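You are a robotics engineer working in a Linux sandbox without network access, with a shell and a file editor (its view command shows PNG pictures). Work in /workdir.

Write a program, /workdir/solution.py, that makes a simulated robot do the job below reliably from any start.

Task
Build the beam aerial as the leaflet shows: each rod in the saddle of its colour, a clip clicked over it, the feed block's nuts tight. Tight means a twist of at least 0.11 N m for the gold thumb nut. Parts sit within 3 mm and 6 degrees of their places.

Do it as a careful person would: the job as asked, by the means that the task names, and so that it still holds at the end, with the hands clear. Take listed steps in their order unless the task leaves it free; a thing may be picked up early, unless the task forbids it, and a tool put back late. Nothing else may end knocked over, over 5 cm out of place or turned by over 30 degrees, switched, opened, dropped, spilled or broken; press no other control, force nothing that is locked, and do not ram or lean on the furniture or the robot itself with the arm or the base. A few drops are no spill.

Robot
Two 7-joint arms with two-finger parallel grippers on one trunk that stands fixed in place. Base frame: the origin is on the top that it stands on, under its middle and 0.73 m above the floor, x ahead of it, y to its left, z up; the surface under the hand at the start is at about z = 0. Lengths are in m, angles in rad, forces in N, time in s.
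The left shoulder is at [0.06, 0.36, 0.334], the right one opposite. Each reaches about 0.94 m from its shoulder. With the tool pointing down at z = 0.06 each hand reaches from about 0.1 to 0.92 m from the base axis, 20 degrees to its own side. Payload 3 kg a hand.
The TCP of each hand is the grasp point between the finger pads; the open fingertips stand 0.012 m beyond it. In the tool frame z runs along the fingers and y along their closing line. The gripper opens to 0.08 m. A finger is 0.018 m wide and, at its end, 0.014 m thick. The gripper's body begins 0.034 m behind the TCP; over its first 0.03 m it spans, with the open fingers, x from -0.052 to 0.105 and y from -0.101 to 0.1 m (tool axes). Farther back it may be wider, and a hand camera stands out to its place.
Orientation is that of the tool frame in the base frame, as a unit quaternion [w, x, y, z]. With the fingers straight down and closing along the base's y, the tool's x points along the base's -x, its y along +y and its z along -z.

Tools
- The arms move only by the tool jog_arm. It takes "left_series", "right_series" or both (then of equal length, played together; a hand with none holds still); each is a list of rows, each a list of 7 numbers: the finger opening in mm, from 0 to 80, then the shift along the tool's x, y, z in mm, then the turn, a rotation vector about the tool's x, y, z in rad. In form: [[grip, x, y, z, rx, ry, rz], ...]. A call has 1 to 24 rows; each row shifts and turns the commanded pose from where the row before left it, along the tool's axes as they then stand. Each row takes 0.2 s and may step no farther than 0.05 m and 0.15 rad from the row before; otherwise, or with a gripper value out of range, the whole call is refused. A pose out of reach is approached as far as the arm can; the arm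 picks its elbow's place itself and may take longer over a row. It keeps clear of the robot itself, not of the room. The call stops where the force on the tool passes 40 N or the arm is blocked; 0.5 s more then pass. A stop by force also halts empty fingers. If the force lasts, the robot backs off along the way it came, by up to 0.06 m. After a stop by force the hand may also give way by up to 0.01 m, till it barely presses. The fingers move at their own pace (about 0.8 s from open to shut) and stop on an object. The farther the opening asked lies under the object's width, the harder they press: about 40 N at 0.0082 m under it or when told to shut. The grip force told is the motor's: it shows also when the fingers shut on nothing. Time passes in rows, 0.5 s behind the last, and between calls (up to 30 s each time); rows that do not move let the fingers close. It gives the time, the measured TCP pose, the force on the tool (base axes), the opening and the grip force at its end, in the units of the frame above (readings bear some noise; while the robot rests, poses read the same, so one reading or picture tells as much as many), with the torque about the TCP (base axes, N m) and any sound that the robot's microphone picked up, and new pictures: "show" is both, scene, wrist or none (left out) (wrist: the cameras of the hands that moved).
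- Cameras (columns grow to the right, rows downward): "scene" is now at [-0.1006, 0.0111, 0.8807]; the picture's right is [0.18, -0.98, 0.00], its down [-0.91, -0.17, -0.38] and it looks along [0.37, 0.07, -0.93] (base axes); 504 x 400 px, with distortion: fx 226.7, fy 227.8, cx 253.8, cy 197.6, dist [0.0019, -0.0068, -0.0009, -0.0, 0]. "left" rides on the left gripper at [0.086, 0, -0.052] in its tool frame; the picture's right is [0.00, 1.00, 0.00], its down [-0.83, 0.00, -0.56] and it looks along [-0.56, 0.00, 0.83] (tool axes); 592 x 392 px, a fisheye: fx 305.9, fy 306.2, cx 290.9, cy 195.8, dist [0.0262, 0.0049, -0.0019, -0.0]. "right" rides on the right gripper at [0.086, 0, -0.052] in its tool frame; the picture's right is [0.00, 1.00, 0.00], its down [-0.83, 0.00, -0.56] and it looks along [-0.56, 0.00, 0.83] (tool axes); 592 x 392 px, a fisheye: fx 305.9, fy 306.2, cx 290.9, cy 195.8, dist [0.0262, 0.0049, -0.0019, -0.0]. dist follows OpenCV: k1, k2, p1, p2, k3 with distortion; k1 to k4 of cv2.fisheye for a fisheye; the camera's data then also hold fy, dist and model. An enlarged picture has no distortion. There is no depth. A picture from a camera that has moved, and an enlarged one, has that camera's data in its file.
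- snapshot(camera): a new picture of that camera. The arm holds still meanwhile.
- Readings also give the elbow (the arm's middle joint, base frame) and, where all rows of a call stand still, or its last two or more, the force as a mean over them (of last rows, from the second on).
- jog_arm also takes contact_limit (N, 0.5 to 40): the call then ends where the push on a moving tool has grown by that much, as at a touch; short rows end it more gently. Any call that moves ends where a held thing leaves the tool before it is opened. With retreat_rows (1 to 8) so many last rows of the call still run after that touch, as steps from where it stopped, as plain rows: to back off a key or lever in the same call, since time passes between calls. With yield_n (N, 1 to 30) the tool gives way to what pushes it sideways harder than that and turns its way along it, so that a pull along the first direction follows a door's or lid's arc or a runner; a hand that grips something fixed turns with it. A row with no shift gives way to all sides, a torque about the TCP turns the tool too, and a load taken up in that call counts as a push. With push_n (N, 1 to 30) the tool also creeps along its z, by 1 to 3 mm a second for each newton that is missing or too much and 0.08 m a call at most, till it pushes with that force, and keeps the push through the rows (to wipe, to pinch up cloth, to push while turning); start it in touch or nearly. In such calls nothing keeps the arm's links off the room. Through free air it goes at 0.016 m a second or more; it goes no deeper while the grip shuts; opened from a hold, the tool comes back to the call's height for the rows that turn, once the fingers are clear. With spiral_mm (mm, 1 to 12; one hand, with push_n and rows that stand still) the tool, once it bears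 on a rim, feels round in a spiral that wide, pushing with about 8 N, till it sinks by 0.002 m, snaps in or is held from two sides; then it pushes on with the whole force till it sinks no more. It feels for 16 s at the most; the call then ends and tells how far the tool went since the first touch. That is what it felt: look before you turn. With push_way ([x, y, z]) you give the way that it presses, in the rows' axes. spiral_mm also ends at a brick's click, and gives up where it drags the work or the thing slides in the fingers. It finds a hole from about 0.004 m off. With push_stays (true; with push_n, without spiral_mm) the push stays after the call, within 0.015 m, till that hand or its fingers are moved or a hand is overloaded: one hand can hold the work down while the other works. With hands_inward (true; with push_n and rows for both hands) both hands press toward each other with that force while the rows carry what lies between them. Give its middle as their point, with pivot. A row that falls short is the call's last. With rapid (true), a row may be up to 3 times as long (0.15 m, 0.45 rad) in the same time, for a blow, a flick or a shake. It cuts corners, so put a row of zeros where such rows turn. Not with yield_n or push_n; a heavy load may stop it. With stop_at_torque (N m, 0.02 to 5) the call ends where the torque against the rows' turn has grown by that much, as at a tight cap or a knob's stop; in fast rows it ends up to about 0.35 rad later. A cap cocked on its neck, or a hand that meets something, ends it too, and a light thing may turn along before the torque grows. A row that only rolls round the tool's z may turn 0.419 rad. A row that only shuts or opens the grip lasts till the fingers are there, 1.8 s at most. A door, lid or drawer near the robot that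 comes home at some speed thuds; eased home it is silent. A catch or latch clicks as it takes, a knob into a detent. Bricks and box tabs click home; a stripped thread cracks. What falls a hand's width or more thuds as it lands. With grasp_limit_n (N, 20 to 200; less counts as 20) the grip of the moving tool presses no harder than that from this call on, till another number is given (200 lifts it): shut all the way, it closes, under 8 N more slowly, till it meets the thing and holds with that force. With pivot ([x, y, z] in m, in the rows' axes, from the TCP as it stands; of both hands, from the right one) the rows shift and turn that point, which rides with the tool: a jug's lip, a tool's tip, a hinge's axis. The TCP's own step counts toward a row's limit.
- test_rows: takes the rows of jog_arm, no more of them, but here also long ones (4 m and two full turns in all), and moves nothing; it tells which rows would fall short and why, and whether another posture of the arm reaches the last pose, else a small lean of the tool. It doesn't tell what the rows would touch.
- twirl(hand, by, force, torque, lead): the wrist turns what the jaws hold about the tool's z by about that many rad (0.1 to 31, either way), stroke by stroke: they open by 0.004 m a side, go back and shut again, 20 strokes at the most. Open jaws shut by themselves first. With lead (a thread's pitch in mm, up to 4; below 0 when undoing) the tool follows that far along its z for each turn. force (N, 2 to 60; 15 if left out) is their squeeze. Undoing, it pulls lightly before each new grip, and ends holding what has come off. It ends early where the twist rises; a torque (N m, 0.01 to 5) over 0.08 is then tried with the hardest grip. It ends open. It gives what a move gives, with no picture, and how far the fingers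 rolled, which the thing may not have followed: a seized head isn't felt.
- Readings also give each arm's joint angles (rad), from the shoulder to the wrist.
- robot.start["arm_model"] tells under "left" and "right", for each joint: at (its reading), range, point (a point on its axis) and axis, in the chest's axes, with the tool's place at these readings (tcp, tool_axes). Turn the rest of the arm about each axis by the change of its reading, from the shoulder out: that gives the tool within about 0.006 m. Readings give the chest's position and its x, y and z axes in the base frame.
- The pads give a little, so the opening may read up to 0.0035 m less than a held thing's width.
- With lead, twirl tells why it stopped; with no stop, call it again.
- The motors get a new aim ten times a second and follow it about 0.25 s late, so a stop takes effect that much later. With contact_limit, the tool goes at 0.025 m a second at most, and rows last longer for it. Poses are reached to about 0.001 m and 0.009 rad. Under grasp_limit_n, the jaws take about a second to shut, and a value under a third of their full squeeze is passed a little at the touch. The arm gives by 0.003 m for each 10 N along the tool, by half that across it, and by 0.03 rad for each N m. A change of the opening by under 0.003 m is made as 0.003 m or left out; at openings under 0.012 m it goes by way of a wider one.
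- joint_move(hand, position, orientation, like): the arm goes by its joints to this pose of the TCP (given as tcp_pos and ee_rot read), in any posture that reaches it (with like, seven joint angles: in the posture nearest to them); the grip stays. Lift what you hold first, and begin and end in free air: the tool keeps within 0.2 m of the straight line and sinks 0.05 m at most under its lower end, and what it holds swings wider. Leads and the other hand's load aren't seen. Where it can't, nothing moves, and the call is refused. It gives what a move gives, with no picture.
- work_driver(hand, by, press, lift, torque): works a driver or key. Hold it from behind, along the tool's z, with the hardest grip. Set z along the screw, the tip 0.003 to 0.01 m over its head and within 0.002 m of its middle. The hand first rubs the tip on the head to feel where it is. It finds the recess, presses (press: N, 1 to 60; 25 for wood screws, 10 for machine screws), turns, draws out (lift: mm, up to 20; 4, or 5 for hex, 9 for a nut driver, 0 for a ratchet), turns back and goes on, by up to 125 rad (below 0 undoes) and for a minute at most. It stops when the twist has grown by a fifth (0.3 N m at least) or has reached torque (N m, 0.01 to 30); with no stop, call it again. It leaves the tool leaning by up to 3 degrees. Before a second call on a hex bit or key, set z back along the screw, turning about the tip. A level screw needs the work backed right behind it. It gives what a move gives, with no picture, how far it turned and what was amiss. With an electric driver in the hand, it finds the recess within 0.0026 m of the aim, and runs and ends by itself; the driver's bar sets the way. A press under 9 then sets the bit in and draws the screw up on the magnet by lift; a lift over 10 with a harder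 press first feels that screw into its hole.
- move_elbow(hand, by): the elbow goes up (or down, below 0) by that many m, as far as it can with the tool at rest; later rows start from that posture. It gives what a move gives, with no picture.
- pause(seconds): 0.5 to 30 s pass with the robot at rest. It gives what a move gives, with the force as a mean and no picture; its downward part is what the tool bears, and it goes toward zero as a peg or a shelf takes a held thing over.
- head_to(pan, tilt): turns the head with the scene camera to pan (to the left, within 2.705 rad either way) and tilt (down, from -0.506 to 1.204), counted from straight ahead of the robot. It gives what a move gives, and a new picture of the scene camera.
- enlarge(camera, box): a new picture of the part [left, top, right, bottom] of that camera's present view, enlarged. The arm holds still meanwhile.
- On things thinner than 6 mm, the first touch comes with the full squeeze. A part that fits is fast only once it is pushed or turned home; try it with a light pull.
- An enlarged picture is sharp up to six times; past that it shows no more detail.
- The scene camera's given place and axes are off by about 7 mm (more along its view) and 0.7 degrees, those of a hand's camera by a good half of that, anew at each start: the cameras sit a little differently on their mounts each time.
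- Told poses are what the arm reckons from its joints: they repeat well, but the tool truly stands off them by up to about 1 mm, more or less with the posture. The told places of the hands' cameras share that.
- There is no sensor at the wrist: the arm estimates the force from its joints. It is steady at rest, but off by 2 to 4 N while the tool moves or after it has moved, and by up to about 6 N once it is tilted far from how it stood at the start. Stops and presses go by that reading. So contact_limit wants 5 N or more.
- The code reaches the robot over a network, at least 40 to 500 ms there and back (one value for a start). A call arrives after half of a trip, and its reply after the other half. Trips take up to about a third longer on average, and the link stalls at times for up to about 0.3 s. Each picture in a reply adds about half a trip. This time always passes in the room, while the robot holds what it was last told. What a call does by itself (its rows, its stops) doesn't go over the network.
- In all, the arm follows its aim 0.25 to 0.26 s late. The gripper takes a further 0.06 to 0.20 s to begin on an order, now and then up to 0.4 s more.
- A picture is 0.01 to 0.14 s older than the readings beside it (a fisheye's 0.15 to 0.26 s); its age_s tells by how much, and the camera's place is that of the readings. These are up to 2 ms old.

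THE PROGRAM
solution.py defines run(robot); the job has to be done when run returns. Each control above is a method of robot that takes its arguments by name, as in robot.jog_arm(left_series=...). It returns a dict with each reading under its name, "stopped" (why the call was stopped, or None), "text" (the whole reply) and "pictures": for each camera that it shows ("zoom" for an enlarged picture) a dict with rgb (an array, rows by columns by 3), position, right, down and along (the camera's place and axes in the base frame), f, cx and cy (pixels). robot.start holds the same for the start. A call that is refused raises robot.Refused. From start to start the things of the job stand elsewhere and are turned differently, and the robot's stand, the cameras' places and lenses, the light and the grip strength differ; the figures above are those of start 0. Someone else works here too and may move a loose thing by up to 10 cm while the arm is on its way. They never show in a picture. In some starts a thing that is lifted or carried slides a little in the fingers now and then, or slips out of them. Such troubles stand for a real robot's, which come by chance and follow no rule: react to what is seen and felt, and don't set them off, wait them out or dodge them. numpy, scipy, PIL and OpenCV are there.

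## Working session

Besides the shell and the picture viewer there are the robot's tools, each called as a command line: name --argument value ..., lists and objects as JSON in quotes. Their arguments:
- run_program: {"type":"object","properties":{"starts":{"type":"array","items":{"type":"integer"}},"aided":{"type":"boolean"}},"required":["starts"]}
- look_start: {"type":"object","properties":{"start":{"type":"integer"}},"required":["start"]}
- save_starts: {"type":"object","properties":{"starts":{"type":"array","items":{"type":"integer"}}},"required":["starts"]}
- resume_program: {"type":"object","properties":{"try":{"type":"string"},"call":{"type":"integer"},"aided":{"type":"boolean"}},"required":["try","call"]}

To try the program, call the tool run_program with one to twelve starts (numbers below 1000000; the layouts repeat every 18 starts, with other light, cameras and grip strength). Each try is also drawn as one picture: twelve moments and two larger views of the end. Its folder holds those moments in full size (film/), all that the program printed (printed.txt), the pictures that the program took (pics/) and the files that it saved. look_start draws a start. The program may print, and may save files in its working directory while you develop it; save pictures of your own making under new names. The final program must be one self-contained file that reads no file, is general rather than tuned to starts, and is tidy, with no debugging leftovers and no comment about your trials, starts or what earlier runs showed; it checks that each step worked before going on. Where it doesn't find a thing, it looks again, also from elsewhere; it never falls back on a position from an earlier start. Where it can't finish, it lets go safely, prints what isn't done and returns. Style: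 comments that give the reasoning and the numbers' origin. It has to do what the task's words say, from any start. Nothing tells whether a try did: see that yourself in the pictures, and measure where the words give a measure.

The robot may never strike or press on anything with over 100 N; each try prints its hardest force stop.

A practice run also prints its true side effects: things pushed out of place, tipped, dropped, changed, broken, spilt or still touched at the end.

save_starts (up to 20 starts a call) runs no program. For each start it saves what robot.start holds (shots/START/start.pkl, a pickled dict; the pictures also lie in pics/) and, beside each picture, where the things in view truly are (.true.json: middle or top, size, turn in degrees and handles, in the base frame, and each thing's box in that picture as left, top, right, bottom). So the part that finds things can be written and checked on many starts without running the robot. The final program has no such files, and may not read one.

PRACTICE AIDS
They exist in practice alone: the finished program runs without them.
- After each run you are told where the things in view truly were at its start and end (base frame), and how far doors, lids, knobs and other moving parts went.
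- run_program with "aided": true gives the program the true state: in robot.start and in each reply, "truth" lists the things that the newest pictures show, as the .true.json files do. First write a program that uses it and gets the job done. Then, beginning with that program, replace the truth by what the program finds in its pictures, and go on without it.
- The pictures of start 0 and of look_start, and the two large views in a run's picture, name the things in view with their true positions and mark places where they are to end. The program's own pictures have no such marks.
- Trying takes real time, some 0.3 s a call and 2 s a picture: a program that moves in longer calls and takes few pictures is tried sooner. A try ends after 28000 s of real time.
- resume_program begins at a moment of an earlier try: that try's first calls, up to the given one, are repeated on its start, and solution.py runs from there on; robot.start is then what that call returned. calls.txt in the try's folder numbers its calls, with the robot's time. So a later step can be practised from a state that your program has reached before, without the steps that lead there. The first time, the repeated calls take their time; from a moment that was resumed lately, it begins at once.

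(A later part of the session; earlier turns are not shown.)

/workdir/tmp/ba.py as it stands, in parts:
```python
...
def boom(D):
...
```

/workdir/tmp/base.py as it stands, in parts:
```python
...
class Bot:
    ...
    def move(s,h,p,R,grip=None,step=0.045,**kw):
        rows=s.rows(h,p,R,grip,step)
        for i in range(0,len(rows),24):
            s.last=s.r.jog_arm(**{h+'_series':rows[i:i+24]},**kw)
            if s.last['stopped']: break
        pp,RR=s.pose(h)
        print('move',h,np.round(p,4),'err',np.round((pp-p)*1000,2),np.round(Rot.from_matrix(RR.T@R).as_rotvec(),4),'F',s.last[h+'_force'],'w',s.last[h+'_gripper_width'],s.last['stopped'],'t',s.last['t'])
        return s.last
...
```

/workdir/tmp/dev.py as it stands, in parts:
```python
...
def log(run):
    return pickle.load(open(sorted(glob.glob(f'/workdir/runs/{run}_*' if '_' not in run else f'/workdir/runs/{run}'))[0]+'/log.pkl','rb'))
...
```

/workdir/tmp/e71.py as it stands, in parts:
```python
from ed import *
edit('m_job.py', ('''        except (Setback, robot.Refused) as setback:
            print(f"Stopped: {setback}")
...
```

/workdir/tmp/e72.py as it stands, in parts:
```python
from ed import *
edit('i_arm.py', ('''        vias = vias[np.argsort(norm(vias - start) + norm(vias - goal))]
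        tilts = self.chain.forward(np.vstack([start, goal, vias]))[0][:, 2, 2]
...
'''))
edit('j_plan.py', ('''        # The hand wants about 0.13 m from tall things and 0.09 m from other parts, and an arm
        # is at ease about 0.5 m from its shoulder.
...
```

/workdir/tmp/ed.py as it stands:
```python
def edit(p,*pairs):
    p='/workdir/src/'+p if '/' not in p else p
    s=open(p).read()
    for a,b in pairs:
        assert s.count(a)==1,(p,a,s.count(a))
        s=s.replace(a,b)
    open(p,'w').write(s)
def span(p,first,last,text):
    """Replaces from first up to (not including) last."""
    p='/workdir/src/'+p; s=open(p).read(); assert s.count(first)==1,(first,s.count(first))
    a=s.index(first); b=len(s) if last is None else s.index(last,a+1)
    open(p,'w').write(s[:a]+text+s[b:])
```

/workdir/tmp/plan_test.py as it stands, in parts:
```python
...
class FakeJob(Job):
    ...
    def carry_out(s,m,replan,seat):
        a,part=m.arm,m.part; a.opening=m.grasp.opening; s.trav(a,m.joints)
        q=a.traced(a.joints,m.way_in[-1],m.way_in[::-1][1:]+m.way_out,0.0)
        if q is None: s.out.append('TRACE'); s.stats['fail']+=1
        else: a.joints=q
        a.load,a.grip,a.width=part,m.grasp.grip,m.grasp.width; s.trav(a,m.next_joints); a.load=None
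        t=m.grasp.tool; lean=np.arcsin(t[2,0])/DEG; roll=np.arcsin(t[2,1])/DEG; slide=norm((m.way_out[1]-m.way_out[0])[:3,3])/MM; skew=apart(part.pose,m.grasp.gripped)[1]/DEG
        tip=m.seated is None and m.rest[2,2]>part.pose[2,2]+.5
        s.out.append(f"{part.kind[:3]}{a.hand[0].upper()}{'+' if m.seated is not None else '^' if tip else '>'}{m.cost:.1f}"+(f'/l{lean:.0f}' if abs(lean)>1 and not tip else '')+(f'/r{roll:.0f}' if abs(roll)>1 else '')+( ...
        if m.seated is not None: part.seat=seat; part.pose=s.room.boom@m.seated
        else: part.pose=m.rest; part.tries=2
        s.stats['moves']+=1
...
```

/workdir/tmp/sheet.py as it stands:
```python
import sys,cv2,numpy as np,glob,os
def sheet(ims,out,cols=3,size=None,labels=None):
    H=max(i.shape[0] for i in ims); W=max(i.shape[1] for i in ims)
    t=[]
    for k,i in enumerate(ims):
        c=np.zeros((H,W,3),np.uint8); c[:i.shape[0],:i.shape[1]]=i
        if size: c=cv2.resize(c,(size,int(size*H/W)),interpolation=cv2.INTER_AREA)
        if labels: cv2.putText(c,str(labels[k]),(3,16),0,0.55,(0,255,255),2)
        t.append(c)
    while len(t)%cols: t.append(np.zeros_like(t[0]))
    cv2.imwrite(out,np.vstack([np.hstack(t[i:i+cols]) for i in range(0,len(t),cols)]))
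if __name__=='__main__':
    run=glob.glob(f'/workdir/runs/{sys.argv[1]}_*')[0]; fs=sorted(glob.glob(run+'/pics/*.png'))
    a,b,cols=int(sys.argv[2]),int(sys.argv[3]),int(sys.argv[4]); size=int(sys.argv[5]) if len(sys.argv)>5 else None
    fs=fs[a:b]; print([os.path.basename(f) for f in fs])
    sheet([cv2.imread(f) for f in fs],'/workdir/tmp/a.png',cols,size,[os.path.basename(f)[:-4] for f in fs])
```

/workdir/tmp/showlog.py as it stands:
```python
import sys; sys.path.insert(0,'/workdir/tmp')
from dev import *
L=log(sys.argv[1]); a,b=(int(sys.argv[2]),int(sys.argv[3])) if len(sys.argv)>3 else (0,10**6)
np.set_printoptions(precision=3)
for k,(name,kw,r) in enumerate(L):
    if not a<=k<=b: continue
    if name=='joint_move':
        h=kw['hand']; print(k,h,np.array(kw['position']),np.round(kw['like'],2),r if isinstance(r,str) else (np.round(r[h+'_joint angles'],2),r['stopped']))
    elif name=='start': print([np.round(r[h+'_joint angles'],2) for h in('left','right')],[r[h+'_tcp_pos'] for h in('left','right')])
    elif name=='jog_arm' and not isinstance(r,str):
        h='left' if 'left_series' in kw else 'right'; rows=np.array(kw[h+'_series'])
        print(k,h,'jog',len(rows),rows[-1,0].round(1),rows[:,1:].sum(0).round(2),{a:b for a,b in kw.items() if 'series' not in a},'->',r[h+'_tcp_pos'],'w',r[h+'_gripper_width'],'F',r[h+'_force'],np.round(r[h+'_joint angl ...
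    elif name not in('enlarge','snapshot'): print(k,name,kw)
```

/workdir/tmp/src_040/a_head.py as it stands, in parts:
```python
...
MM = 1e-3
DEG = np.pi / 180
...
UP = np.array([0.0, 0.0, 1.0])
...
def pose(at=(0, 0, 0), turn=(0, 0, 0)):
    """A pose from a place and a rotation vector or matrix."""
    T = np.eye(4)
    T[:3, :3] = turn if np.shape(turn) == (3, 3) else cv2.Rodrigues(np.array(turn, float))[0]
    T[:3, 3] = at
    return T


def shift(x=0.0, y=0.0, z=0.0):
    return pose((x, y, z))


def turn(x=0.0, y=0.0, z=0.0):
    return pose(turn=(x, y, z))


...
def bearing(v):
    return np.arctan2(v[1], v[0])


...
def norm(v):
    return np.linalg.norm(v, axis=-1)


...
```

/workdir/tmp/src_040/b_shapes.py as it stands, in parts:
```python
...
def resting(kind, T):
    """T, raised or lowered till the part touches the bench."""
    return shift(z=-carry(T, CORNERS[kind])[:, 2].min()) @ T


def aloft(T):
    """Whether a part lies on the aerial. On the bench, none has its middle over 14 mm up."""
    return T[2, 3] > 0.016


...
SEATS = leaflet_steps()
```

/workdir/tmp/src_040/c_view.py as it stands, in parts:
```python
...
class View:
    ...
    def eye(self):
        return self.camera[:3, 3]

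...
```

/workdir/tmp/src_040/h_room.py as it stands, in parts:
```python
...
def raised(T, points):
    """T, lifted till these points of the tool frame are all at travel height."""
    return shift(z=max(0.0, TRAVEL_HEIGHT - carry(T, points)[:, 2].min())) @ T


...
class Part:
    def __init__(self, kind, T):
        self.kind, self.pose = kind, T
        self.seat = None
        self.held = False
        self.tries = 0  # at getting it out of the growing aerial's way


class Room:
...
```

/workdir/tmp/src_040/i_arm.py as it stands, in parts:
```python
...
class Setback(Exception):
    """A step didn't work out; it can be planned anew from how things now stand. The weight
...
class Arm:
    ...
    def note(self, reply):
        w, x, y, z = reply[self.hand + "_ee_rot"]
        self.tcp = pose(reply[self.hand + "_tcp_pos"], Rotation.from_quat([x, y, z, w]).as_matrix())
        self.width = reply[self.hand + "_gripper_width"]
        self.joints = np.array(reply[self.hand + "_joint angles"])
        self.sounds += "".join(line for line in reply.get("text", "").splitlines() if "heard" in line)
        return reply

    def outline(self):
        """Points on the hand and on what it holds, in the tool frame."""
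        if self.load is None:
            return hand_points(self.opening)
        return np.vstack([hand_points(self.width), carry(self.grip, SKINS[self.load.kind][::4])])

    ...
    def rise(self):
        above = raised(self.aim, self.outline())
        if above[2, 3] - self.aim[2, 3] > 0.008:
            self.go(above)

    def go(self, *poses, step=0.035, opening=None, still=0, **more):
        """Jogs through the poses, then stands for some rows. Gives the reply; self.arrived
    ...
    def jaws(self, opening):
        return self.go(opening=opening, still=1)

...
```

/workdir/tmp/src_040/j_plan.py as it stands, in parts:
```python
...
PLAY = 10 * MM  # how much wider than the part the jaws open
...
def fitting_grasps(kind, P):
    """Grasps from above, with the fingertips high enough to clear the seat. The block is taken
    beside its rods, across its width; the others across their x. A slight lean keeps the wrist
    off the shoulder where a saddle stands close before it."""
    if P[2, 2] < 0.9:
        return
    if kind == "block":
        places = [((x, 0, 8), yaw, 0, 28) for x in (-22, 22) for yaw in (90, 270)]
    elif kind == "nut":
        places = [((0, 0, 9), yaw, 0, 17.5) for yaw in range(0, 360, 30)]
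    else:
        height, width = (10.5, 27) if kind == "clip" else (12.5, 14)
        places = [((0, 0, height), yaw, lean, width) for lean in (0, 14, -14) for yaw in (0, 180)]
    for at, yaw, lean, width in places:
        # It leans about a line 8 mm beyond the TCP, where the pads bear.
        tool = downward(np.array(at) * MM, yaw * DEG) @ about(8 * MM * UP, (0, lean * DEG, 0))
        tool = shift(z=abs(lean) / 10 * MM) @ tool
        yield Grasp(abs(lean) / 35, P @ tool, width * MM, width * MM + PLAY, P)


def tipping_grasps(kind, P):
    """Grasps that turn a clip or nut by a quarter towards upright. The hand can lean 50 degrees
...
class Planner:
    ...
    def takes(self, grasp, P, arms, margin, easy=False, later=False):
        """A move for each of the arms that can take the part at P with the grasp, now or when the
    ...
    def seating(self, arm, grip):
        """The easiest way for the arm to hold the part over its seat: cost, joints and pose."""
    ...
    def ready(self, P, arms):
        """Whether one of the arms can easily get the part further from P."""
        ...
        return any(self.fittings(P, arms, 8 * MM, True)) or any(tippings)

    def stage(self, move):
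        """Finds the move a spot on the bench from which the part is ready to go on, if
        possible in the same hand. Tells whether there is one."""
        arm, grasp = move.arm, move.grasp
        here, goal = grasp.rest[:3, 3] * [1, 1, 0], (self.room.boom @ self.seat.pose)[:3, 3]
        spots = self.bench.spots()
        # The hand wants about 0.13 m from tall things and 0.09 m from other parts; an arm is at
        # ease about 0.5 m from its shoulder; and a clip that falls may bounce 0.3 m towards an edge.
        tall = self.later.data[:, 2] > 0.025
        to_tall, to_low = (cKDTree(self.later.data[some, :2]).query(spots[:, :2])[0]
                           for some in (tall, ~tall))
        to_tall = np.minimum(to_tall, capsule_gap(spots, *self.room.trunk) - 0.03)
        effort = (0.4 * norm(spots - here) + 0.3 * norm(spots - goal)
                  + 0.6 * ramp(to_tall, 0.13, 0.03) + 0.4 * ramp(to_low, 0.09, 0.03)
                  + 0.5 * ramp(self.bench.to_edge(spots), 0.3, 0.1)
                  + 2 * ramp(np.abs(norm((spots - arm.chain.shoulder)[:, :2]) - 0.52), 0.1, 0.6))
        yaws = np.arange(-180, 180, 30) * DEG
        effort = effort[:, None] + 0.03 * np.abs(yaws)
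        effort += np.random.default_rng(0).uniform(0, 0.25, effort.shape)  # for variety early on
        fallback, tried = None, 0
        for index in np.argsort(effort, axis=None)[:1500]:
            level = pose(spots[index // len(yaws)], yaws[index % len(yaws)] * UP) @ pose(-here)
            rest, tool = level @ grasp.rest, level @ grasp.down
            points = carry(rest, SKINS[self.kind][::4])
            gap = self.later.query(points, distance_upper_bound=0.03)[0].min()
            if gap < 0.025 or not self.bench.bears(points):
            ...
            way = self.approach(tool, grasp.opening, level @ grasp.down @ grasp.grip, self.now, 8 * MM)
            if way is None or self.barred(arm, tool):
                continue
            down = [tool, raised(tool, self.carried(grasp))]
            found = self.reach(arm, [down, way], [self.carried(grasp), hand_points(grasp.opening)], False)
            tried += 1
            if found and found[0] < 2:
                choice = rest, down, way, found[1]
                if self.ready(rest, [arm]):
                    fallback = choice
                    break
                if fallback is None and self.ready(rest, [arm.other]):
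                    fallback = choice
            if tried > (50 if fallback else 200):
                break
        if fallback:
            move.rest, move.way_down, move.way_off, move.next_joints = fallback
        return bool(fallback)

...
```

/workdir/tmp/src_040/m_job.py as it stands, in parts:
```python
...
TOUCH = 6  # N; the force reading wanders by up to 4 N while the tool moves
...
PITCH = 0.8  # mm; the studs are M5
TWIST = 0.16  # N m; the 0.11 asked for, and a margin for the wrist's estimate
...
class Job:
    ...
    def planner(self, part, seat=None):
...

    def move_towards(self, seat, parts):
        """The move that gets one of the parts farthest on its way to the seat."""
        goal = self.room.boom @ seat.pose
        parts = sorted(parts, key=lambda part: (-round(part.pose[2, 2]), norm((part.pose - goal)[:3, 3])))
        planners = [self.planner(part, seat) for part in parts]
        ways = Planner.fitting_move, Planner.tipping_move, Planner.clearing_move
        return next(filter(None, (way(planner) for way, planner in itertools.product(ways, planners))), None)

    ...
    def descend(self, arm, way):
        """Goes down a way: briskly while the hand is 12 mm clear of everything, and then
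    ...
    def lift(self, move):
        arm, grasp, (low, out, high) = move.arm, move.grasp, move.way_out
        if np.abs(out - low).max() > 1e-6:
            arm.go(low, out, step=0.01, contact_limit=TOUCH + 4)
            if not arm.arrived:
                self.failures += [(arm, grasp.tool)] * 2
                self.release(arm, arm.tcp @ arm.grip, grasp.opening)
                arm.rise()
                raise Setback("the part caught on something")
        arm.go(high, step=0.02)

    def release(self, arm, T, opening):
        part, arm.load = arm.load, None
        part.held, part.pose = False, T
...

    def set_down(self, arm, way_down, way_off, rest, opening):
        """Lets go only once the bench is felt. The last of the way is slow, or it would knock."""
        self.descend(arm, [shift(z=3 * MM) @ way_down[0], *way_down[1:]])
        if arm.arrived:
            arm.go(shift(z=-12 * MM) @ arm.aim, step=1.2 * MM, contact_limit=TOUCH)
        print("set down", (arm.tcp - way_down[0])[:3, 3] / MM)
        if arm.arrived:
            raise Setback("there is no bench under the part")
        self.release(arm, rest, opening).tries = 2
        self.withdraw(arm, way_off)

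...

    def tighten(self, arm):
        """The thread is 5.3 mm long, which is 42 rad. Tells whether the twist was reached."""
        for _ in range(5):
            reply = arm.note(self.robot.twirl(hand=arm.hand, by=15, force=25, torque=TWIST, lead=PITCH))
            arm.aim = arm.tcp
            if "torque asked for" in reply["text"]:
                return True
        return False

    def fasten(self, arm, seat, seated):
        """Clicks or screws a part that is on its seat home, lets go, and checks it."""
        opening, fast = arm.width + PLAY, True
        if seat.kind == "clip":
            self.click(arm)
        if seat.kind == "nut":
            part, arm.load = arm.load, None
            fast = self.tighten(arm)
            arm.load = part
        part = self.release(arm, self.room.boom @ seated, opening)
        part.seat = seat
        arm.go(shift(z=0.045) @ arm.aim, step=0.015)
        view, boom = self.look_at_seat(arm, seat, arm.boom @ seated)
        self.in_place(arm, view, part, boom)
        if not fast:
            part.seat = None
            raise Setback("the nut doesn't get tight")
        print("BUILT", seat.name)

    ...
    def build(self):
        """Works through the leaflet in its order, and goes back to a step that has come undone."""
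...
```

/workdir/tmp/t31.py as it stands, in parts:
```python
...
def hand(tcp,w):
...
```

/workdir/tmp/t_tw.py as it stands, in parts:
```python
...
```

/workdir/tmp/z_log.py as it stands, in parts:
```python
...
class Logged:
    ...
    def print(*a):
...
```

```bash
cd /workdir; grep -v aloft runs/040_start3014/out.txt | awk -F'[][ ]' '$2>=445 && $2<=490' | cut -c1-230 | head -50; cd tmp; python showlog.py 040_start3014 452 462 | cut -c1-330
```

```text
[445 1043s]    REFUSED joint_move it found no way there; nothing moved
[447 1045s]    REFUSED joint_move it found no way there; nothing moved
[449 1046s]    REFUSED joint_move it found no way there; nothing moved
[458 1064s] set down [ 0.2914  0.3748 12.9694]
[460 1066s] clip on the green rod: the left arm was stopped: stopped (left hand): the force on the tool passed its limit at 44 N (the readings are from after the stop); the commanded pose is now the measured one
[460 1066s] MOVE clip left [0.4594 0.2272 0.008 ] 0.24 [ 0.148  -0.2675  0.008 ] [-0.1229 -0.4596 -0.8796]
[461 1066s] examine clip left 0.69 (array([-2.5025,  7.3868,  0.    ]), array([0., 1., 0.])) 0.18
[461 1066s] MOVE clip left [0.4594 0.2272 0.008 ] 0.34 [ 0.1455 -0.2601  0.008 ] [-0.0235 -0.4689 -0.8829]
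[465 1075s] grasp clip 0.0264 0.027 [-0.5098  1.5322  0.1446]
[470 1087s]    . jog_arm stopped in row 5 (left hand): the force on the tool changed by as much as was asked; the commanded pose now lies on the row's line, as far along as the tool got
[470 1087s] set down [-0.0532  0.5408 -0.0554]
[472 1090s] MOVE clip left [0.4594 0.2272 0.0103] 0.42 [0.4594 0.2272 0.008 ] [-0.4199  0.2714 -0.866 ]
[474 1094s] examine clip left 0.71 (array([3.0747, 2.3379, 0.    ]), array([0., 1., 0.])) 0.87
[474 1094s] MOVE clip left [0.4594 0.2272 0.0103] -0.1 [0.4625 0.2296 0.008 ] [-0.4244  0.2644 -0.866 ]
[478 1100s] grasp clip 0.0264 0.027200000000000002 [-0.0046  0.7392 -0.2   ]
[484 1112s]    . jog_arm stopped in row 5 (left hand): the force on the tool changed by as much as was asked; the commanded pose now lies on the row's line, as far along as the tool got
[484 1112s] set down [0.2859 0.6319 0.527 ]
[486 1116s] MOVE clip left seat 0.18 [0.4594 0.2272 0.0103] [ 0.  0. -1.]
[488 1118s] examine clip left 0.78 (array([1.9746, 0.922 , 0.    ]), array([0., 0., 1.])) 0.86
[488 1118s] MOVE clip left seat -0.21 [0.4614 0.2282 0.0103] [ 0.  0. -1.]
452 left [0.273 0.553 0.621] [-0.89 -0.35  0.22  1.66 -0.18  2.38 -0.13] (array([-0.85, -0.35,  0.19,  1.66, -0.18,  2.38, -0.11]), None)
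453 left [0.129 0.754 0.72 ] [-1.4  -0.18 -0.    1.22  0.    2.11 -0.  ] (array([-1.34, -0.18, -0.04,  1.21, -0.01,  2.11,  0.01]), None)
454 left [0.501 0.742 0.559] [-0.76  0.05  0.06  1.44 -0.05  1.55 -0.06] (array([-0.93,  0.05,  0.24,  1.44, -0.06,  1.55, -0.05]), None)
455 left [0.74  0.381 0.362] [-0.17  0.29  0.17  1.67 -0.09  0.99 -0.13] (array([-0.18,  0.28,  0.18,  1.68, -0.09,  0.99, -0.12]), None)
456 left [ 0.597 -0.073  0.173] [ 0.41  0.52  0.28  1.9  -0.12  0.44 -0.19] (array([ 0.4 ,  0.52,  0.28,  1.91, -0.12,  0.43, -0.19]), None)
457 left [ 0.149 -0.264  0.037] [ 0.99  0.75  0.38  2.13 -0.16 -0.12 -0.26] (array([ 1.  ,  0.75,  0.37,  2.13, -0.18, -0.12, -0.24]), None)
458 left jog 9 0.0 [-4.63 -1.11 -8.11  0.   -0.   -0.  ] {} -> [0.149, -0.2644, 0.0365] w 0.0261 F [-0.2, 0.1, 0.7] [ 1.    0.75  0.37  2.13 -0.18 -0.12 -0.24] 
459 left jog 1 37.0 [0. 0. 0. 0. 0. 0.] {} -> [0.1491, -0.2644, 0.0365] w 0.0371 F [-0.2, 0.2, 0.8] [ 1.    0.75  0.37  2.13 -0.18 -0.12 -0.24] 
460 left jog 6 37.0 [-35.12  -6.67 -90.18   0.01   0.    -0.  ] {} -> [0.1518, -0.2525, 0.1322] w 0.0371 F [-0.9, -1.8, 1.4] [ 0.79  0.52  0.58  2.25 -0.17  0.03 -0.23] 
462 left jog 1 41.8 [0. 0. 0. 0. 0. 0.] {} -> [0.1518, -0.253, 0.1325] w 0.0423 F [-1.3, -2.5, 0.6] [ 0.79  0.52  0.58  2.25 -0.17  0.03 -0.23] 
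```

```bash
cd /workdir; grep -v aloft runs/040_start3014/out.txt | awk -F'[][ ]' '$2>=425 && $2<=446' | cut -c1-230 | head -50; cd tmp; python showlog.py 040_start3014 428 452 | cut -c1-330; python t_tw.py 040_start3014 457 460 | cut -c1-300; python - <<'EOF'
import sys; sys.path.insert(0,'/workdir/tmp')
from dev import *
L=log('040_start3014')
for k in range(428,461):
    r=L[k][2]
    if not isinstance(r,str): print(k,L[k][0],r['t'],r['stopped'],[l for l in r['text'].splitlines() if 'heard' in l or 'stops so' in l or 'short' in l], r['right_tcp_pos'])
EOF
```

```text
[425 1021s]   boom 0.65 [ 0.181  -0.061   0.0786] -0.05900076862724262
[425 1021s]   in place clip 0.88 [-0.017  -0.0277  0.0163] 0.6
[425 1021s] BUILT clip on the yellow rod
[425 1021s] MOVE clip left [0.4594 0.2272 0.008 ] 1.41 [ 0.1479 -0.2699  0.008 ] [-0.2654 -0.4111 -0.8721]
[428 1027s] examine clip left 0.76 (array([0.401 , 2.0143, 0.    ]), array([0., 1., 0.])) 0.85
[428 1027s] MOVE clip left [0.4594 0.2272 0.008 ] 0.3 [ 0.1483 -0.2679  0.008 ] [-0.12   -0.4603 -0.8796]
[430 1030s] examine clip left 0.74 (array([-0.3743,  0.3222,  0.    ]), array([0., 1., 0.])) 0.88
[430 1030s] MOVE clip left [0.4594 0.2272 0.008 ] 0.24 [ 0.148  -0.2675  0.008 ] [-0.1229 -0.4596 -0.8796]
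[434 1035s] grasp clip 0.0264 0.027 [0.3914 0.2748 0.8694]
[437 1038s]    . joint_move stopped (left hand): the force on the tool passed its limit at 44 N (the readings are from after the stop); the commanded pose is now the measured one
[439 1040s]    REFUSED joint_move it found no way there; nothing moved
[441 1041s]    REFUSED joint_move it found no way there; nothing moved
[443 1042s]    REFUSED joint_move it found no way there; nothing moved
[445 1043s]    REFUSED joint_move it found no way there; nothing moved
429 left [ 0.152 -0.254  0.133] [ 0.81  0.51  0.56  2.25 -0.15  0.02 -0.24] (array([ 0.82,  0.51,  0.55,  2.25, -0.13,  0.02, -0.25]), None)
431 left jog 1 37.0 [0. 0. 0. 0. 0. 0.] {} -> [0.1522, -0.2541, 0.1331] w 0.0362 F [-1.2, -0.7, 0.2] [ 0.82  0.51  0.56  2.25 -0.13  0.02 -0.26] 
432 left jog 5 37.0 [42.51  7.54 79.38  0.    0.    0.01] {} -> [0.1516, -0.2532, 0.0425] w 0.0362 F [0.8, -2.4, 0.9] [ 0.96  0.72  0.4   2.18 -0.16 -0.13 -0.27] 
433 left jog 3 37.0 [ 0.  0. 25. -0.  0.  0.] {'contact_limit': 8} -> [0.1491, -0.2645, 0.0212] w 0.0362 F [-0.7, -1.4, 1.4] [ 1.01  0.79  0.36  2.11 -0.16 -0.14 -0.27] 
434 left jog 1 0.0 [0. 0. 0. 0. 0. 0.] {} -> [0.1491, -0.2645, 0.0214] w 0.0264 F [-0.6, -1.5, 1.5] [ 1.01  0.79  0.36  2.11 -0.16 -0.14 -0.27] 
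435 left jog 6 0.0 [ -53.78  -10.02 -101.15   -0.      0.      0.  ] {} -> [0.1491, -0.264, 0.0358] w 0.0264 F [-1.0, -0.4, 0.5] [ 0.99  0.75  0.38  2.13 -0.16 -0.12 -0.26] 
436 left jog 3 0.0 [-46.75  -8.69 -88.72   0.     0.     0.  ] {} -> [0.1491, -0.2642, 0.0359] w 0.0264 F [-1.0, -0.4, 0.5] [ 0.99  0.75  0.38  2.13 -0.16 -0.12 -0.26] 
437 left [0.457 0.229 0.135] [ 0.69  0.02 -0.25  2.67  1.74  0.17 -1.86] (array([ 0.87,  0.71,  0.39,  2.2 , -0.17, -0.15, -0.29]), 'stopped (left hand): the force on the tool passed its limit at 44 N (the readings are from after the stop); the commanded pose is now the measured one')
438 left jog 3 0.0 [-44.21  -6.88 -82.93   0.     0.     0.  ] {} -> [0.2052, -0.2348, 0.1356] w 0.0264 F [-2.3, -1.2, -0.2] [ 0.7   0.49  0.58  2.28 -0.14  0.02 -0.26] 
439 left [ 0.149 -0.264  0.037] [ 0.99  0.75  0.38  2.13 -0.16 -0.12 -0.26] REFUSED it found no way there; nothing moved
440 left [ 0.178 -0.254  0.09 ] [ 0.85  0.62  0.48  2.2  -0.15 -0.05 -0.26] (array([ 0.84,  0.62,  0.48,  2.21, -0.17, -0.05, -0.25]), None)
441 left [ 0.149 -0.264  0.037] [ 0.99  0.75  0.38  2.13 -0.16 -0.12 -0.26] REFUSED it found no way there; nothing moved
442 left [ 0.242 -0.25   0.137] [ 0.81  0.5   0.44  2.21 -0.1   0.01 -0.28] (array([ 0.78,  0.51,  0.47,  2.2 , -0.16,  0.02, -0.25]), None)
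443 left [ 0.149 -0.264  0.037] [ 0.99  0.75  0.38  2.13 -0.16 -0.12 -0.26] REFUSED it found no way there; nothing moved
444 left [ 0.197 -0.262  0.088] [ 0.88  0.63  0.42  2.17 -0.16 -0.05 -0.26] (array([ 0.89,  0.63,  0.42,  2.17, -0.18, -0.06, -0.24]), None)
445 left [ 0.149 -0.264  0.037] [ 0.99  0.75  0.38  2.13 -0.16 -0.12 -0.26] REFUSED it found no way there; nothing moved
446 left [ 0.311 -0.311  0.177] [ 0.63  0.65  0.61  1.95 -0.01  0.08 -0.35] (array([ 0.62,  0.65,  0.61,  1.95, -0.02,  0.09, -0.34]), None)
447 left [ 0.149 -0.264  0.037] [ 0.99  0.75  0.38  2.13 -0.16 -0.12 -0.26] REFUSED it found no way there; nothing moved
448 left [ 0.228 -0.297  0.102] [ 0.81  0.7   0.49  2.04 -0.09 -0.02 -0.3 ] (array([ 0.81,  0.7 ,  0.49,  2.04, -0.07, -0.02, -0.31]), None)
449 left [ 0.149 -0.264  0.037] [ 0.99  0.75  0.38  2.13 -0.16 -0.12 -0.26] REFUSED it found no way there; nothing moved
450 left jog 1 0.0 [-18.22  -4.11 -29.55  -0.     0.    -0.  ] {} -> [0.2282, -0.2962, 0.1375] w 0.0261 F [-0.7, -0.7, 0.6] [ 0.78  0.62  0.53  2.06 -0.06  0.04 -0.3 ] 
451 left [0.62  0.198 0.347] [-0.06  0.13  0.38  1.86 -0.12  1.21 -0.21] (array([-0.03,  0.13,  0.34,  1.86, -0.12,  1.21, -0.21]), None)
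452 left [0.273 0.553 0.621] [-0.89 -0.35  0.22  1.66 -0.18  2.38 -0.13] (array([-0.85, -0.35,  0.19,  1.66, -0.18,  2.38, -0.11]), None)
457 joint_move 1062.7 [0.1488, -0.2643, 0.0366] [0.133, 0.711, 0.659, -0.206] w 0.0261 F [-0.7, -0.1, 0.7] M [0.07, 0.36, 0.09] [1.0, 0.749, 0.368, 2.131, -0.185, -0.124, -0.236] [0.182, 0.116, 0.5131]
458 jog_arm 1063.5 [0.149, -0.2644, 0.0365] [0.133, 0.711, 0.659, -0.206] w 0.0261 F [-0.2, 0.1, 0.7] M [0.06, 0.41, 0.06] [1.0, 0.749, 0.368, 2.131, -0.185, -0.124, -0.236] [0.182, 0.116, 0.5131]
459 jog_arm 1064.5 [0.1491, -0.2644, 0.0365] [0.133, 0.711, 0.659, -0.206] w 0.0371 F [-0.2, 0.2, 0.8] M [0.06, 0.4, 0.07] [1.0, 0.749, 0.368, 2.131, -0.185, -0.124, -0.236] [0.182, 0.116, 0.5131]
460 jog_arm 1066.3 [0.1518, -0.2525, 0.1322] [0.13, 0.712, 0.658, -0.209] w 0.0371 F [-0.9, -1.8, 1.4] M [0.22, 0.26, 0.22] [0.791, 0.517, 0.578, 2.248, -0.173, 0.026, -0.23] [0.1801, 0.1752, 0.5751]Traceback (most recent call last):
  File "<stdin>", line 6, in <module>
KeyError: 't'
```

```bash
cd /workdir/tmp; cat > e41.py <<'EOF'
from ed import *
span('m_job.py','    def tighten(self, arm):','    def fasten(self','''    def tighten(self, arm, seated):
        """Turns the nut till the twist is reached, and tells whether it was. The thread is 5.3 mm
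        long, which is 42 rad. The tool creeps by up to 0.6 mm for each rad and would slip off the
        nut; so it is put back onto it every 8 rad."""
        start, opening = arm.tcp, arm.width + PLAY
        thread = (start @ arm.grip - arm.boom @ seated)[2, 3]
        for rolled in range(8, 80, 8):
            reply = arm.note(self.robot.twirl(hand=arm.hand, by=8, force=25, torque=TWIST, lead=PITCH))
            arm.aim = arm.tcp
            if "torque asked for" in reply["text"]:
                return True
            if arm.width < opening - 4 * MM:
                arm.jaws(opening)
            upright = pose(turn=np.cross(arm.tcp[:3, 2], start[:3, 2])) @ arm.tcp
            depth = min(thread, rolled / (2 * np.pi) * PITCH * MM)
            print("  recentre", (arm.tcp[:3, 3] - start[:3, 3] + depth * UP) / MM, round(thread / MM, 1))
            arm.go(pose(start[:3, 3] - depth * UP, upright[:3, :3]), step=2 * MM, opening=opening,
                   contact_limit=TOUCH)
        return False

''')
edit('m_job.py',('fast = self.tighten(arm)','fast = self.tighten(arm, seated)'),
('''        goal = self.room.boom @ seat.pose
        parts = sorted(''','''        goal = self.room.boom @ seat.pose
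        # One that lies on the seat already leaves no room there for another.
        parts = [part for part in parts if norm((part.pose - goal)[:3, 3]) < 0.012] or parts
        parts = sorted('''),
('''        arm.go(high, step=0.02)

''','''        arm.go(high, step=0.02)
        arm.rise()

'''),
('''        self.descend(arm, [shift(z=3 * MM) @ way_down[0], *way_down[1:]])
        if arm.arrived:
''','''        short = self.descend(arm, [shift(z=3 * MM) @ way_down[0], *way_down[1:]])
        if short > 6 * MM and not arm.stopped:
            raise Setback("the hand didn't get down to the bench")
        if arm.arrived:
'''),
('''        self.release(arm, rest, opening).tries = 2
''','''        part = self.release(arm, rest, opening)
        part.tries = 2
        part.halts.append(rest[:3, 3])
'''))
edit('h_room.py',('''        self.tries = 0  # at getting it out of the growing aerial's way
''','''        self.tries = 0  # at getting it out of the growing aerial's way
        self.halts = []  # where it has been set down
'''))
edit('i_arm.py',('''        above = raised(self.aim, self.outline())
        if above[2, 3] - self.aim[2, 3] > 0.008:
            self.go(above)
''','''        """Goes up to travel height; where the robot stops short of its own body on that way, back
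        along the fingers first."""
        for back in (0.0, 0.025, 0.025):
            if raised(self.aim, self.outline())[2, 3] - self.aim[2, 3] < 0.008:
                return
            if back:
                self.go(self.aim @ shift(z=-back), step=0.01, contact_limit=10)
            self.go(raised(self.aim, self.outline()))
'''))
edit('j_plan.py',
('''        places = [((0, 0, 9), yaw, 0, 17.5) for yaw in range(0, 360, 30)]''',
 '''        height = 10.5 if aloft(P) else 9  # On its stud it has the block right under it.
        places = [((0, 0, height), yaw, 0, 17.5) for yaw in range(0, 360, 30)]'''),
('''        """Finds the move a spot on the bench from which the part is ready to go on, if
        possible in the same hand. Tells whether there is one."""
        arm, grasp = move.arm, move.grasp
''','''        """Finds the move a spot on the bench from which the part is ready to go on, if possible in
        the same hand, unless only the other can get to the seat. Tells whether there is one."""
        arm, grasp = move.arm, move.grasp
        able = any(self.seating(arm, fitting.grip) for fitting in fitting_grasps(self.kind, np.eye(4)))
        first, second = (arm, arm.other) if able else (arm.other, arm)
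'''),
('''        yaws = np.arange(-180, 180, 30) * DEG
        effort = effort[:, None]''','''        # No part needs more than three halts; if it has had them, these places lead nowhere.
        effort += 0.5 * sum(norm(spots - halt) < 0.12 for halt in self.part.halts[2:])
        yaws = np.arange(-180, 180, 30) * DEG
        effort = effort[:, None]'''),
('''                if self.ready(rest, [arm]):''','''                if self.ready(rest, [first]):'''),
('''self.ready(rest, [arm.other]):''','''self.ready(rest, [second]):'''))
edit('j_plan.py',('# No part needs more than three halts; if it has had them, these places lead nowhere.','# A part seldom needs a third halt; from then on, places where it has been are shunned.'))
edit('../tmp/plan_test.py' if False else '/workdir/tmp/plan_test.py',('else: part.pose=m.rest; part.tries=2','else: part.pose=m.rest; part.tries=2; getattr(part,"halts",[]).append(m.rest[:3,3])'))
EOF
python e41.py; cat > t_loop.py <<'EOF'
import sys; sys.path.insert(0,'/workdir/tmp')
import plan_test as pt
from plan_test import *
def last_clip(n,T,verbose=True):
    job=FakeJob(n); room=job.room; room.parts=[]
    for seat in SEATS[:-1]:
        p=Part(seat.kind,room.boom@seat.pose); p.seat=seat; room.parts.append(p)
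    room.parts.append(Part('clip',resting('clip',T))); job.known=len(room.parts)
    t=time.time()
    try: job.build()
    except Exception as e: job.out.append('FAIL '+str(e))
    if verbose: print(n,np.round(T[:2,3],3),round(time.time()-t),len(job.out),' '.join(job.out[:8]),flush=True)
    return job
if __name__=='__main__':
    import builtins; pt.print=lambda *a,**k:None
    for yaw in range(0,360,45):
        last_clip(13,pose((0.305,0.3194,0.008),(0,0,yaw*DEG))@turn(x=np.pi/2))
EOF
export OMP_NUM_THREADS=1 OPENBLAS_NUM_THREADS=1; (SRC=/workdir/tmp/src_040 timeout 500 python t_loop.py > o_old.txt 2>&1 &); sleep 3; timeout 500 python t_loop.py 2>&1 | cut -c1-200; sleep 5; echo OLD; cut -c1-200 o_old.txt
```

```text
13 [0.305 0.319] 15 6 cliR>0.3/l-15 cliR>0.0 cliR>-0.0 cliR>-0.0 cliL^1.1 cliL+0.2
13 [0.305 0.319] 2 3 cliR>0.3/l18 cliR^0.6 cliR+1.0/l14
13 [0.305 0.319] 12 6 cliR>0.4/l-15 cliR>0.0 cliR>-0.0 cliR>-0.0 cliL^1.1 cliL+0.2
13 [0.305 0.319] 5 3 cliR>0.7/l18/r-5 cliR^0.7 cliR+1.0/l14
13 [0.305 0.319] 22 5 cliR>1.4 cliR>0.2 cliR>0.1 cliR>0.1 FAIL stuck
13 [0.305 0.319] 3 3 cliR>0.3/l18 cliR^0.4 cliR+1.0/l14
13 [0.305 0.319] 7 3 cliR>1.9 cliL^3.6 cliL+0.2
13 [0.305 0.319] 2 2 cliR^0.5 cliR+1.0/l14
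OLD
```

```bash
cd /workdir/tmp; pkill -f t_loop.py; cat > t_loop2.py <<'EOF'
import sys; sys.path.insert(0,'/workdir/tmp')
from plan_test import *
import plan_test as pt
job=FakeJob(13); room=job.room; room.parts=[]
for seat in SEATS[:-1]:
    p=Part(seat.kind,room.boom@seat.pose); p.seat=seat; room.parts.append(p)
part=Part('clip',resting('clip',pose((0.305,0.3194,0.008),(0,0,float(sys.argv[1])*DEG))@turn(x=np.pi/2))); room.parts.append(part)
print(room.boom[:3,3],bearing(room.boom[:3,0])/DEG,(room.boom@SEATS[-1].pose)[:3,3])
for step in range(3):
    m=job.move_towards(SEATS[-1],[part]); print(m.arm.hand,m.rest[:3,3],m.rest[:3,2],m.cost); part.pose=m.rest
    pl=job.planner(part)
    for g in tipping_grasps('clip',part.pose):
        for mv in pl.takes(g,part.pose,job.arms,5*MM):
            calls=[]
            o=pl.reach; r=pl.ready
            def reach(*a):
                f=o(*a); 
                if len(a[1])==2 and not inready: calls.append('-' if not f else 'c' if f[0]>=2 else 'o')
                return f
            inready=False
            def ready(*a):
                global inready
                inready=True; f=r(*a); inready=False; calls.append('R' if f else 'n'); return f
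            pl.reach=reach; pl.ready=ready
            ok=pl.stage(mv); pl.reach=o; pl.ready=r
            print('  ',mv.arm.hand,round(mv.cost,2),g.tool[:3,2],ok,''.join(calls)[:300])
EOF
export OMP_NUM_THREADS=1 OPENBLAS_NUM_THREADS=1; python t_loop2.py 0; python t_loop2.py 180
```

```text
[0.344  0.0895 0.    ] -134.94280441013694 [ 0.202  -0.0528  0.0623]
right [0.12  0.15  0.008] [ 1. -0.  0.] 0.27278887321582324
   right 0.54 [-0.5   -0.    -0.866] False -------------------------------------------------onn----------------------------------------------------------------------onn--------------------------------------------------------------------------------
right [0.12  0.15  0.008] [ 1. -0.  0.] 0.33796058809571006
   right 0.54 [-0.5   -0.    -0.866] False -------------------------------------------------onn----------------------------------------------------------------------onn--------------------------------------------------------------------------------
right [0.12  0.15  0.008] [ 1. -0.  0.] 0.33796058809571006
   right 0.54 [-0.5   -0.    -0.866] False -------------------------------------------------onn----------------------------------------------------------------------onn--------------------------------------------------------------------------------
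[0.344  0.0895 0.    ] -134.94280441013694 [ 0.202  -0.0528  0.0623]
right [0.12  0.12  0.008] [ 1. -0.  0.] 1.3906758476056074
   right 0.55 [-0.5   -0.    -0.866] False ----------------------------------------------------onn--------------------------------------------------------------onn-------------------------------------------------------------------------------------
right [0.12  0.15  0.008] [ 1. -0.  0.] 0.34709841826961507
   right 0.54 [-0.5   -0.    -0.866] False -------------------------------------------------onn----------------------------------------------------------------------onn--------------------------------------------------------------------------------
right [0.12  0.15  0.008] [ 1. -0.  0.] 0.33796058809571006
   right 0.54 [-0.5   -0.    -0.866] False -------------------------------------------------onn----------------------------------------------------------------------onn--------------------------------------------------------------------------------
```

```bash
cd /workdir/tmp; cat > e42.py <<'EOF'
from ed import *
edit('j_plan.py',
('''        # A part seldom needs a third halt; from then on, places where it has been are shunned.
        effort += 0.5 * sum(norm(spots - halt) < 0.12 for halt in self.part.halts[2:])
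''','''        if grasp.rest[2, 2] < grasp.gripped[2, 2] + 0.5:  # It isn't tipped, so its halts led nowhere.
            effort += 0.5 * sum(norm(spots - halt) < 0.12 for halt in self.part.halts)
'''))
EOF
python e42.py; export OMP_NUM_THREADS=1 OPENBLAS_NUM_THREADS=1; timeout 500 python t_loop.py 2>&1 | cut -c1-200; cat > t_loop3.py <<'EOF'
import sys; sys.path.insert(0,'/workdir/tmp')
from plan_test import *
import matplotlib; 
EOF
python -c "import matplotlib; print(matplotlib.__version__)"; grep -n "class Bench" -A48 /workdir/src/k_sight.py
```

```text
13 [0.305 0.319] 7 4 cliR>0.3/l-15 cliR>0.0 cliL^1.1 cliL+0.2
13 [0.305 0.319] 2 3 cliR>0.3/l18 cliR^0.6 cliR+1.0/l14
13 [0.305 0.319] 5 4 cliR>0.4/l-15 cliR>0.0 cliL^1.1 cliL+0.2
13 [0.305 0.319] 5 3 cliR>0.7/l18/r-5 cliR^0.7 cliR+1.0/l14
13 [0.305 0.319] 15 3 cliR>1.4 cliR>0.2 FAIL stuck
13 [0.305 0.319] 3 3 cliR>0.3/l18 cliR^0.4 cliR+1.0/l14
13 [0.305 0.319] 7 3 cliR>1.9 cliL^3.6 cliL+0.2
13 [0.305 0.319] 1 2 cliR^0.5 cliR+1.0/l14
95:class Bench:
96-    """A map of the bench in cells of 10 mm, with the boom in its middle."""
97-
98-    def __init__(self, room):
99-        self.room = room
100-        steps = np.arange(-100, 100) * 0.01
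101-        self.cells = carry(room.boom, np.stack(np.meshgrid(steps, steps, [0]), -1)[:, :, 0])
102-        self.bare, self.taken, self.top = np.zeros((3, *self.cells.shape[:2]), bool)
103-        self.free = None  # how far round each cell a part can be set down
104-
105-    def index(self, points):
106-        local = carry(inverse(self.room.boom), points)
107-        return tuple(np.rint(local[..., k] / 0.01 + 100).astype(int).clip(0, 199) for k in (1, 0))
108-
109-    def shown(self, survey):
110-        """The cells that are near enough, and seen steeply enough, to find a part on them."""
111-        sight = self.cells - survey.view.eye
112-        return ((survey.view.f[0] / norm(sight) > 650) & (unit(sight)[..., 2] < -0.45)
113-                & (survey.at("seen", self.cells) > 0.99))
114-
115-    def note_top(self, survey):
116-        """The top is the rectangle round the broad bare stretches that hang together at the boom.
117-        The bench's pale rim, widened to a cell, parts it from brown things beyond."""
118-        maps, view = survey.maps, survey.view
119-        size = int(0.006 * view.f[0] / view.eye[2]) * 2 + 1
120-        maps["bare"] = cv2.erode(np.maximum(maps["table"], 1 - maps["seen"]), np.ones((size, size)))
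121-        self.bare |= (self.shown(survey) & (survey.at("bare", self.cells) > 0.5)
122-                      & (self.room.wall_gap(self.cells) > 0))
123-        labels = cv2.connectedComponents((distance_to(~self.bare) > 0.025).astype(np.uint8))[1]
124-        rows, columns = np.nonzero(np.isin(labels, labels[70:130, 70:130]) & (labels > 0))
125-        self.top[rows.min() - 2:rows.max() + 3, columns.min() - 2:columns.max() + 3] = True
126-
127-    def note_clutter(self, survey):
128-        """Takes in a survey from which all known things are hidden. Strange things are those that
129-        are left, if they are bigger than a part that is still to be found."""
130-        room = self.room
131-        plain = survey.at("table", self.cells) + survey.at("pale", self.cells)
132-        self.taken |= self.shown(survey) & (plain < 0.3)
133-        strange = self.taken & ~self.bare & (distance_to(~self.top) > 0.015)
134-        known = cKDTree(np.vstack([carry(T, SKINS[kind])[:, :2] for kind, T in room.things()]))
135-        strange[strange] = known.query(self.cells[strange][:, :2])[0] > 0.03
136-        _, labels, stats, _ = cv2.connectedComponentsWithStats(strange.astype(np.uint8))
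137-        strange &= stats[labels, cv2.CC_STAT_AREA] > 20
138-        room.clutter = np.vstack([self.cells[strange] + z * UP for z in (0.01, 0.03, 0.05, 0.07)])
139-        # Holes of up to 50 mm are where known parts lay. Keep well off edges and strange things.
140-        level = distance_to(distance_to(self.bare) > 0.026) > 0.026
141-        self.free = np.minimum(distance_to(~level), distance_to(strange | ~self.top) - 0.07)
142-
143-    def spots(self):Traceback (most recent call last):
  File "<string>", line 1, in <module>
    import matplotlib; print(matplotlib.__version__)
    ^^^^^^^^^^^^^^^^^
ModuleNotFoundError: No module named 'matplotlib'
```

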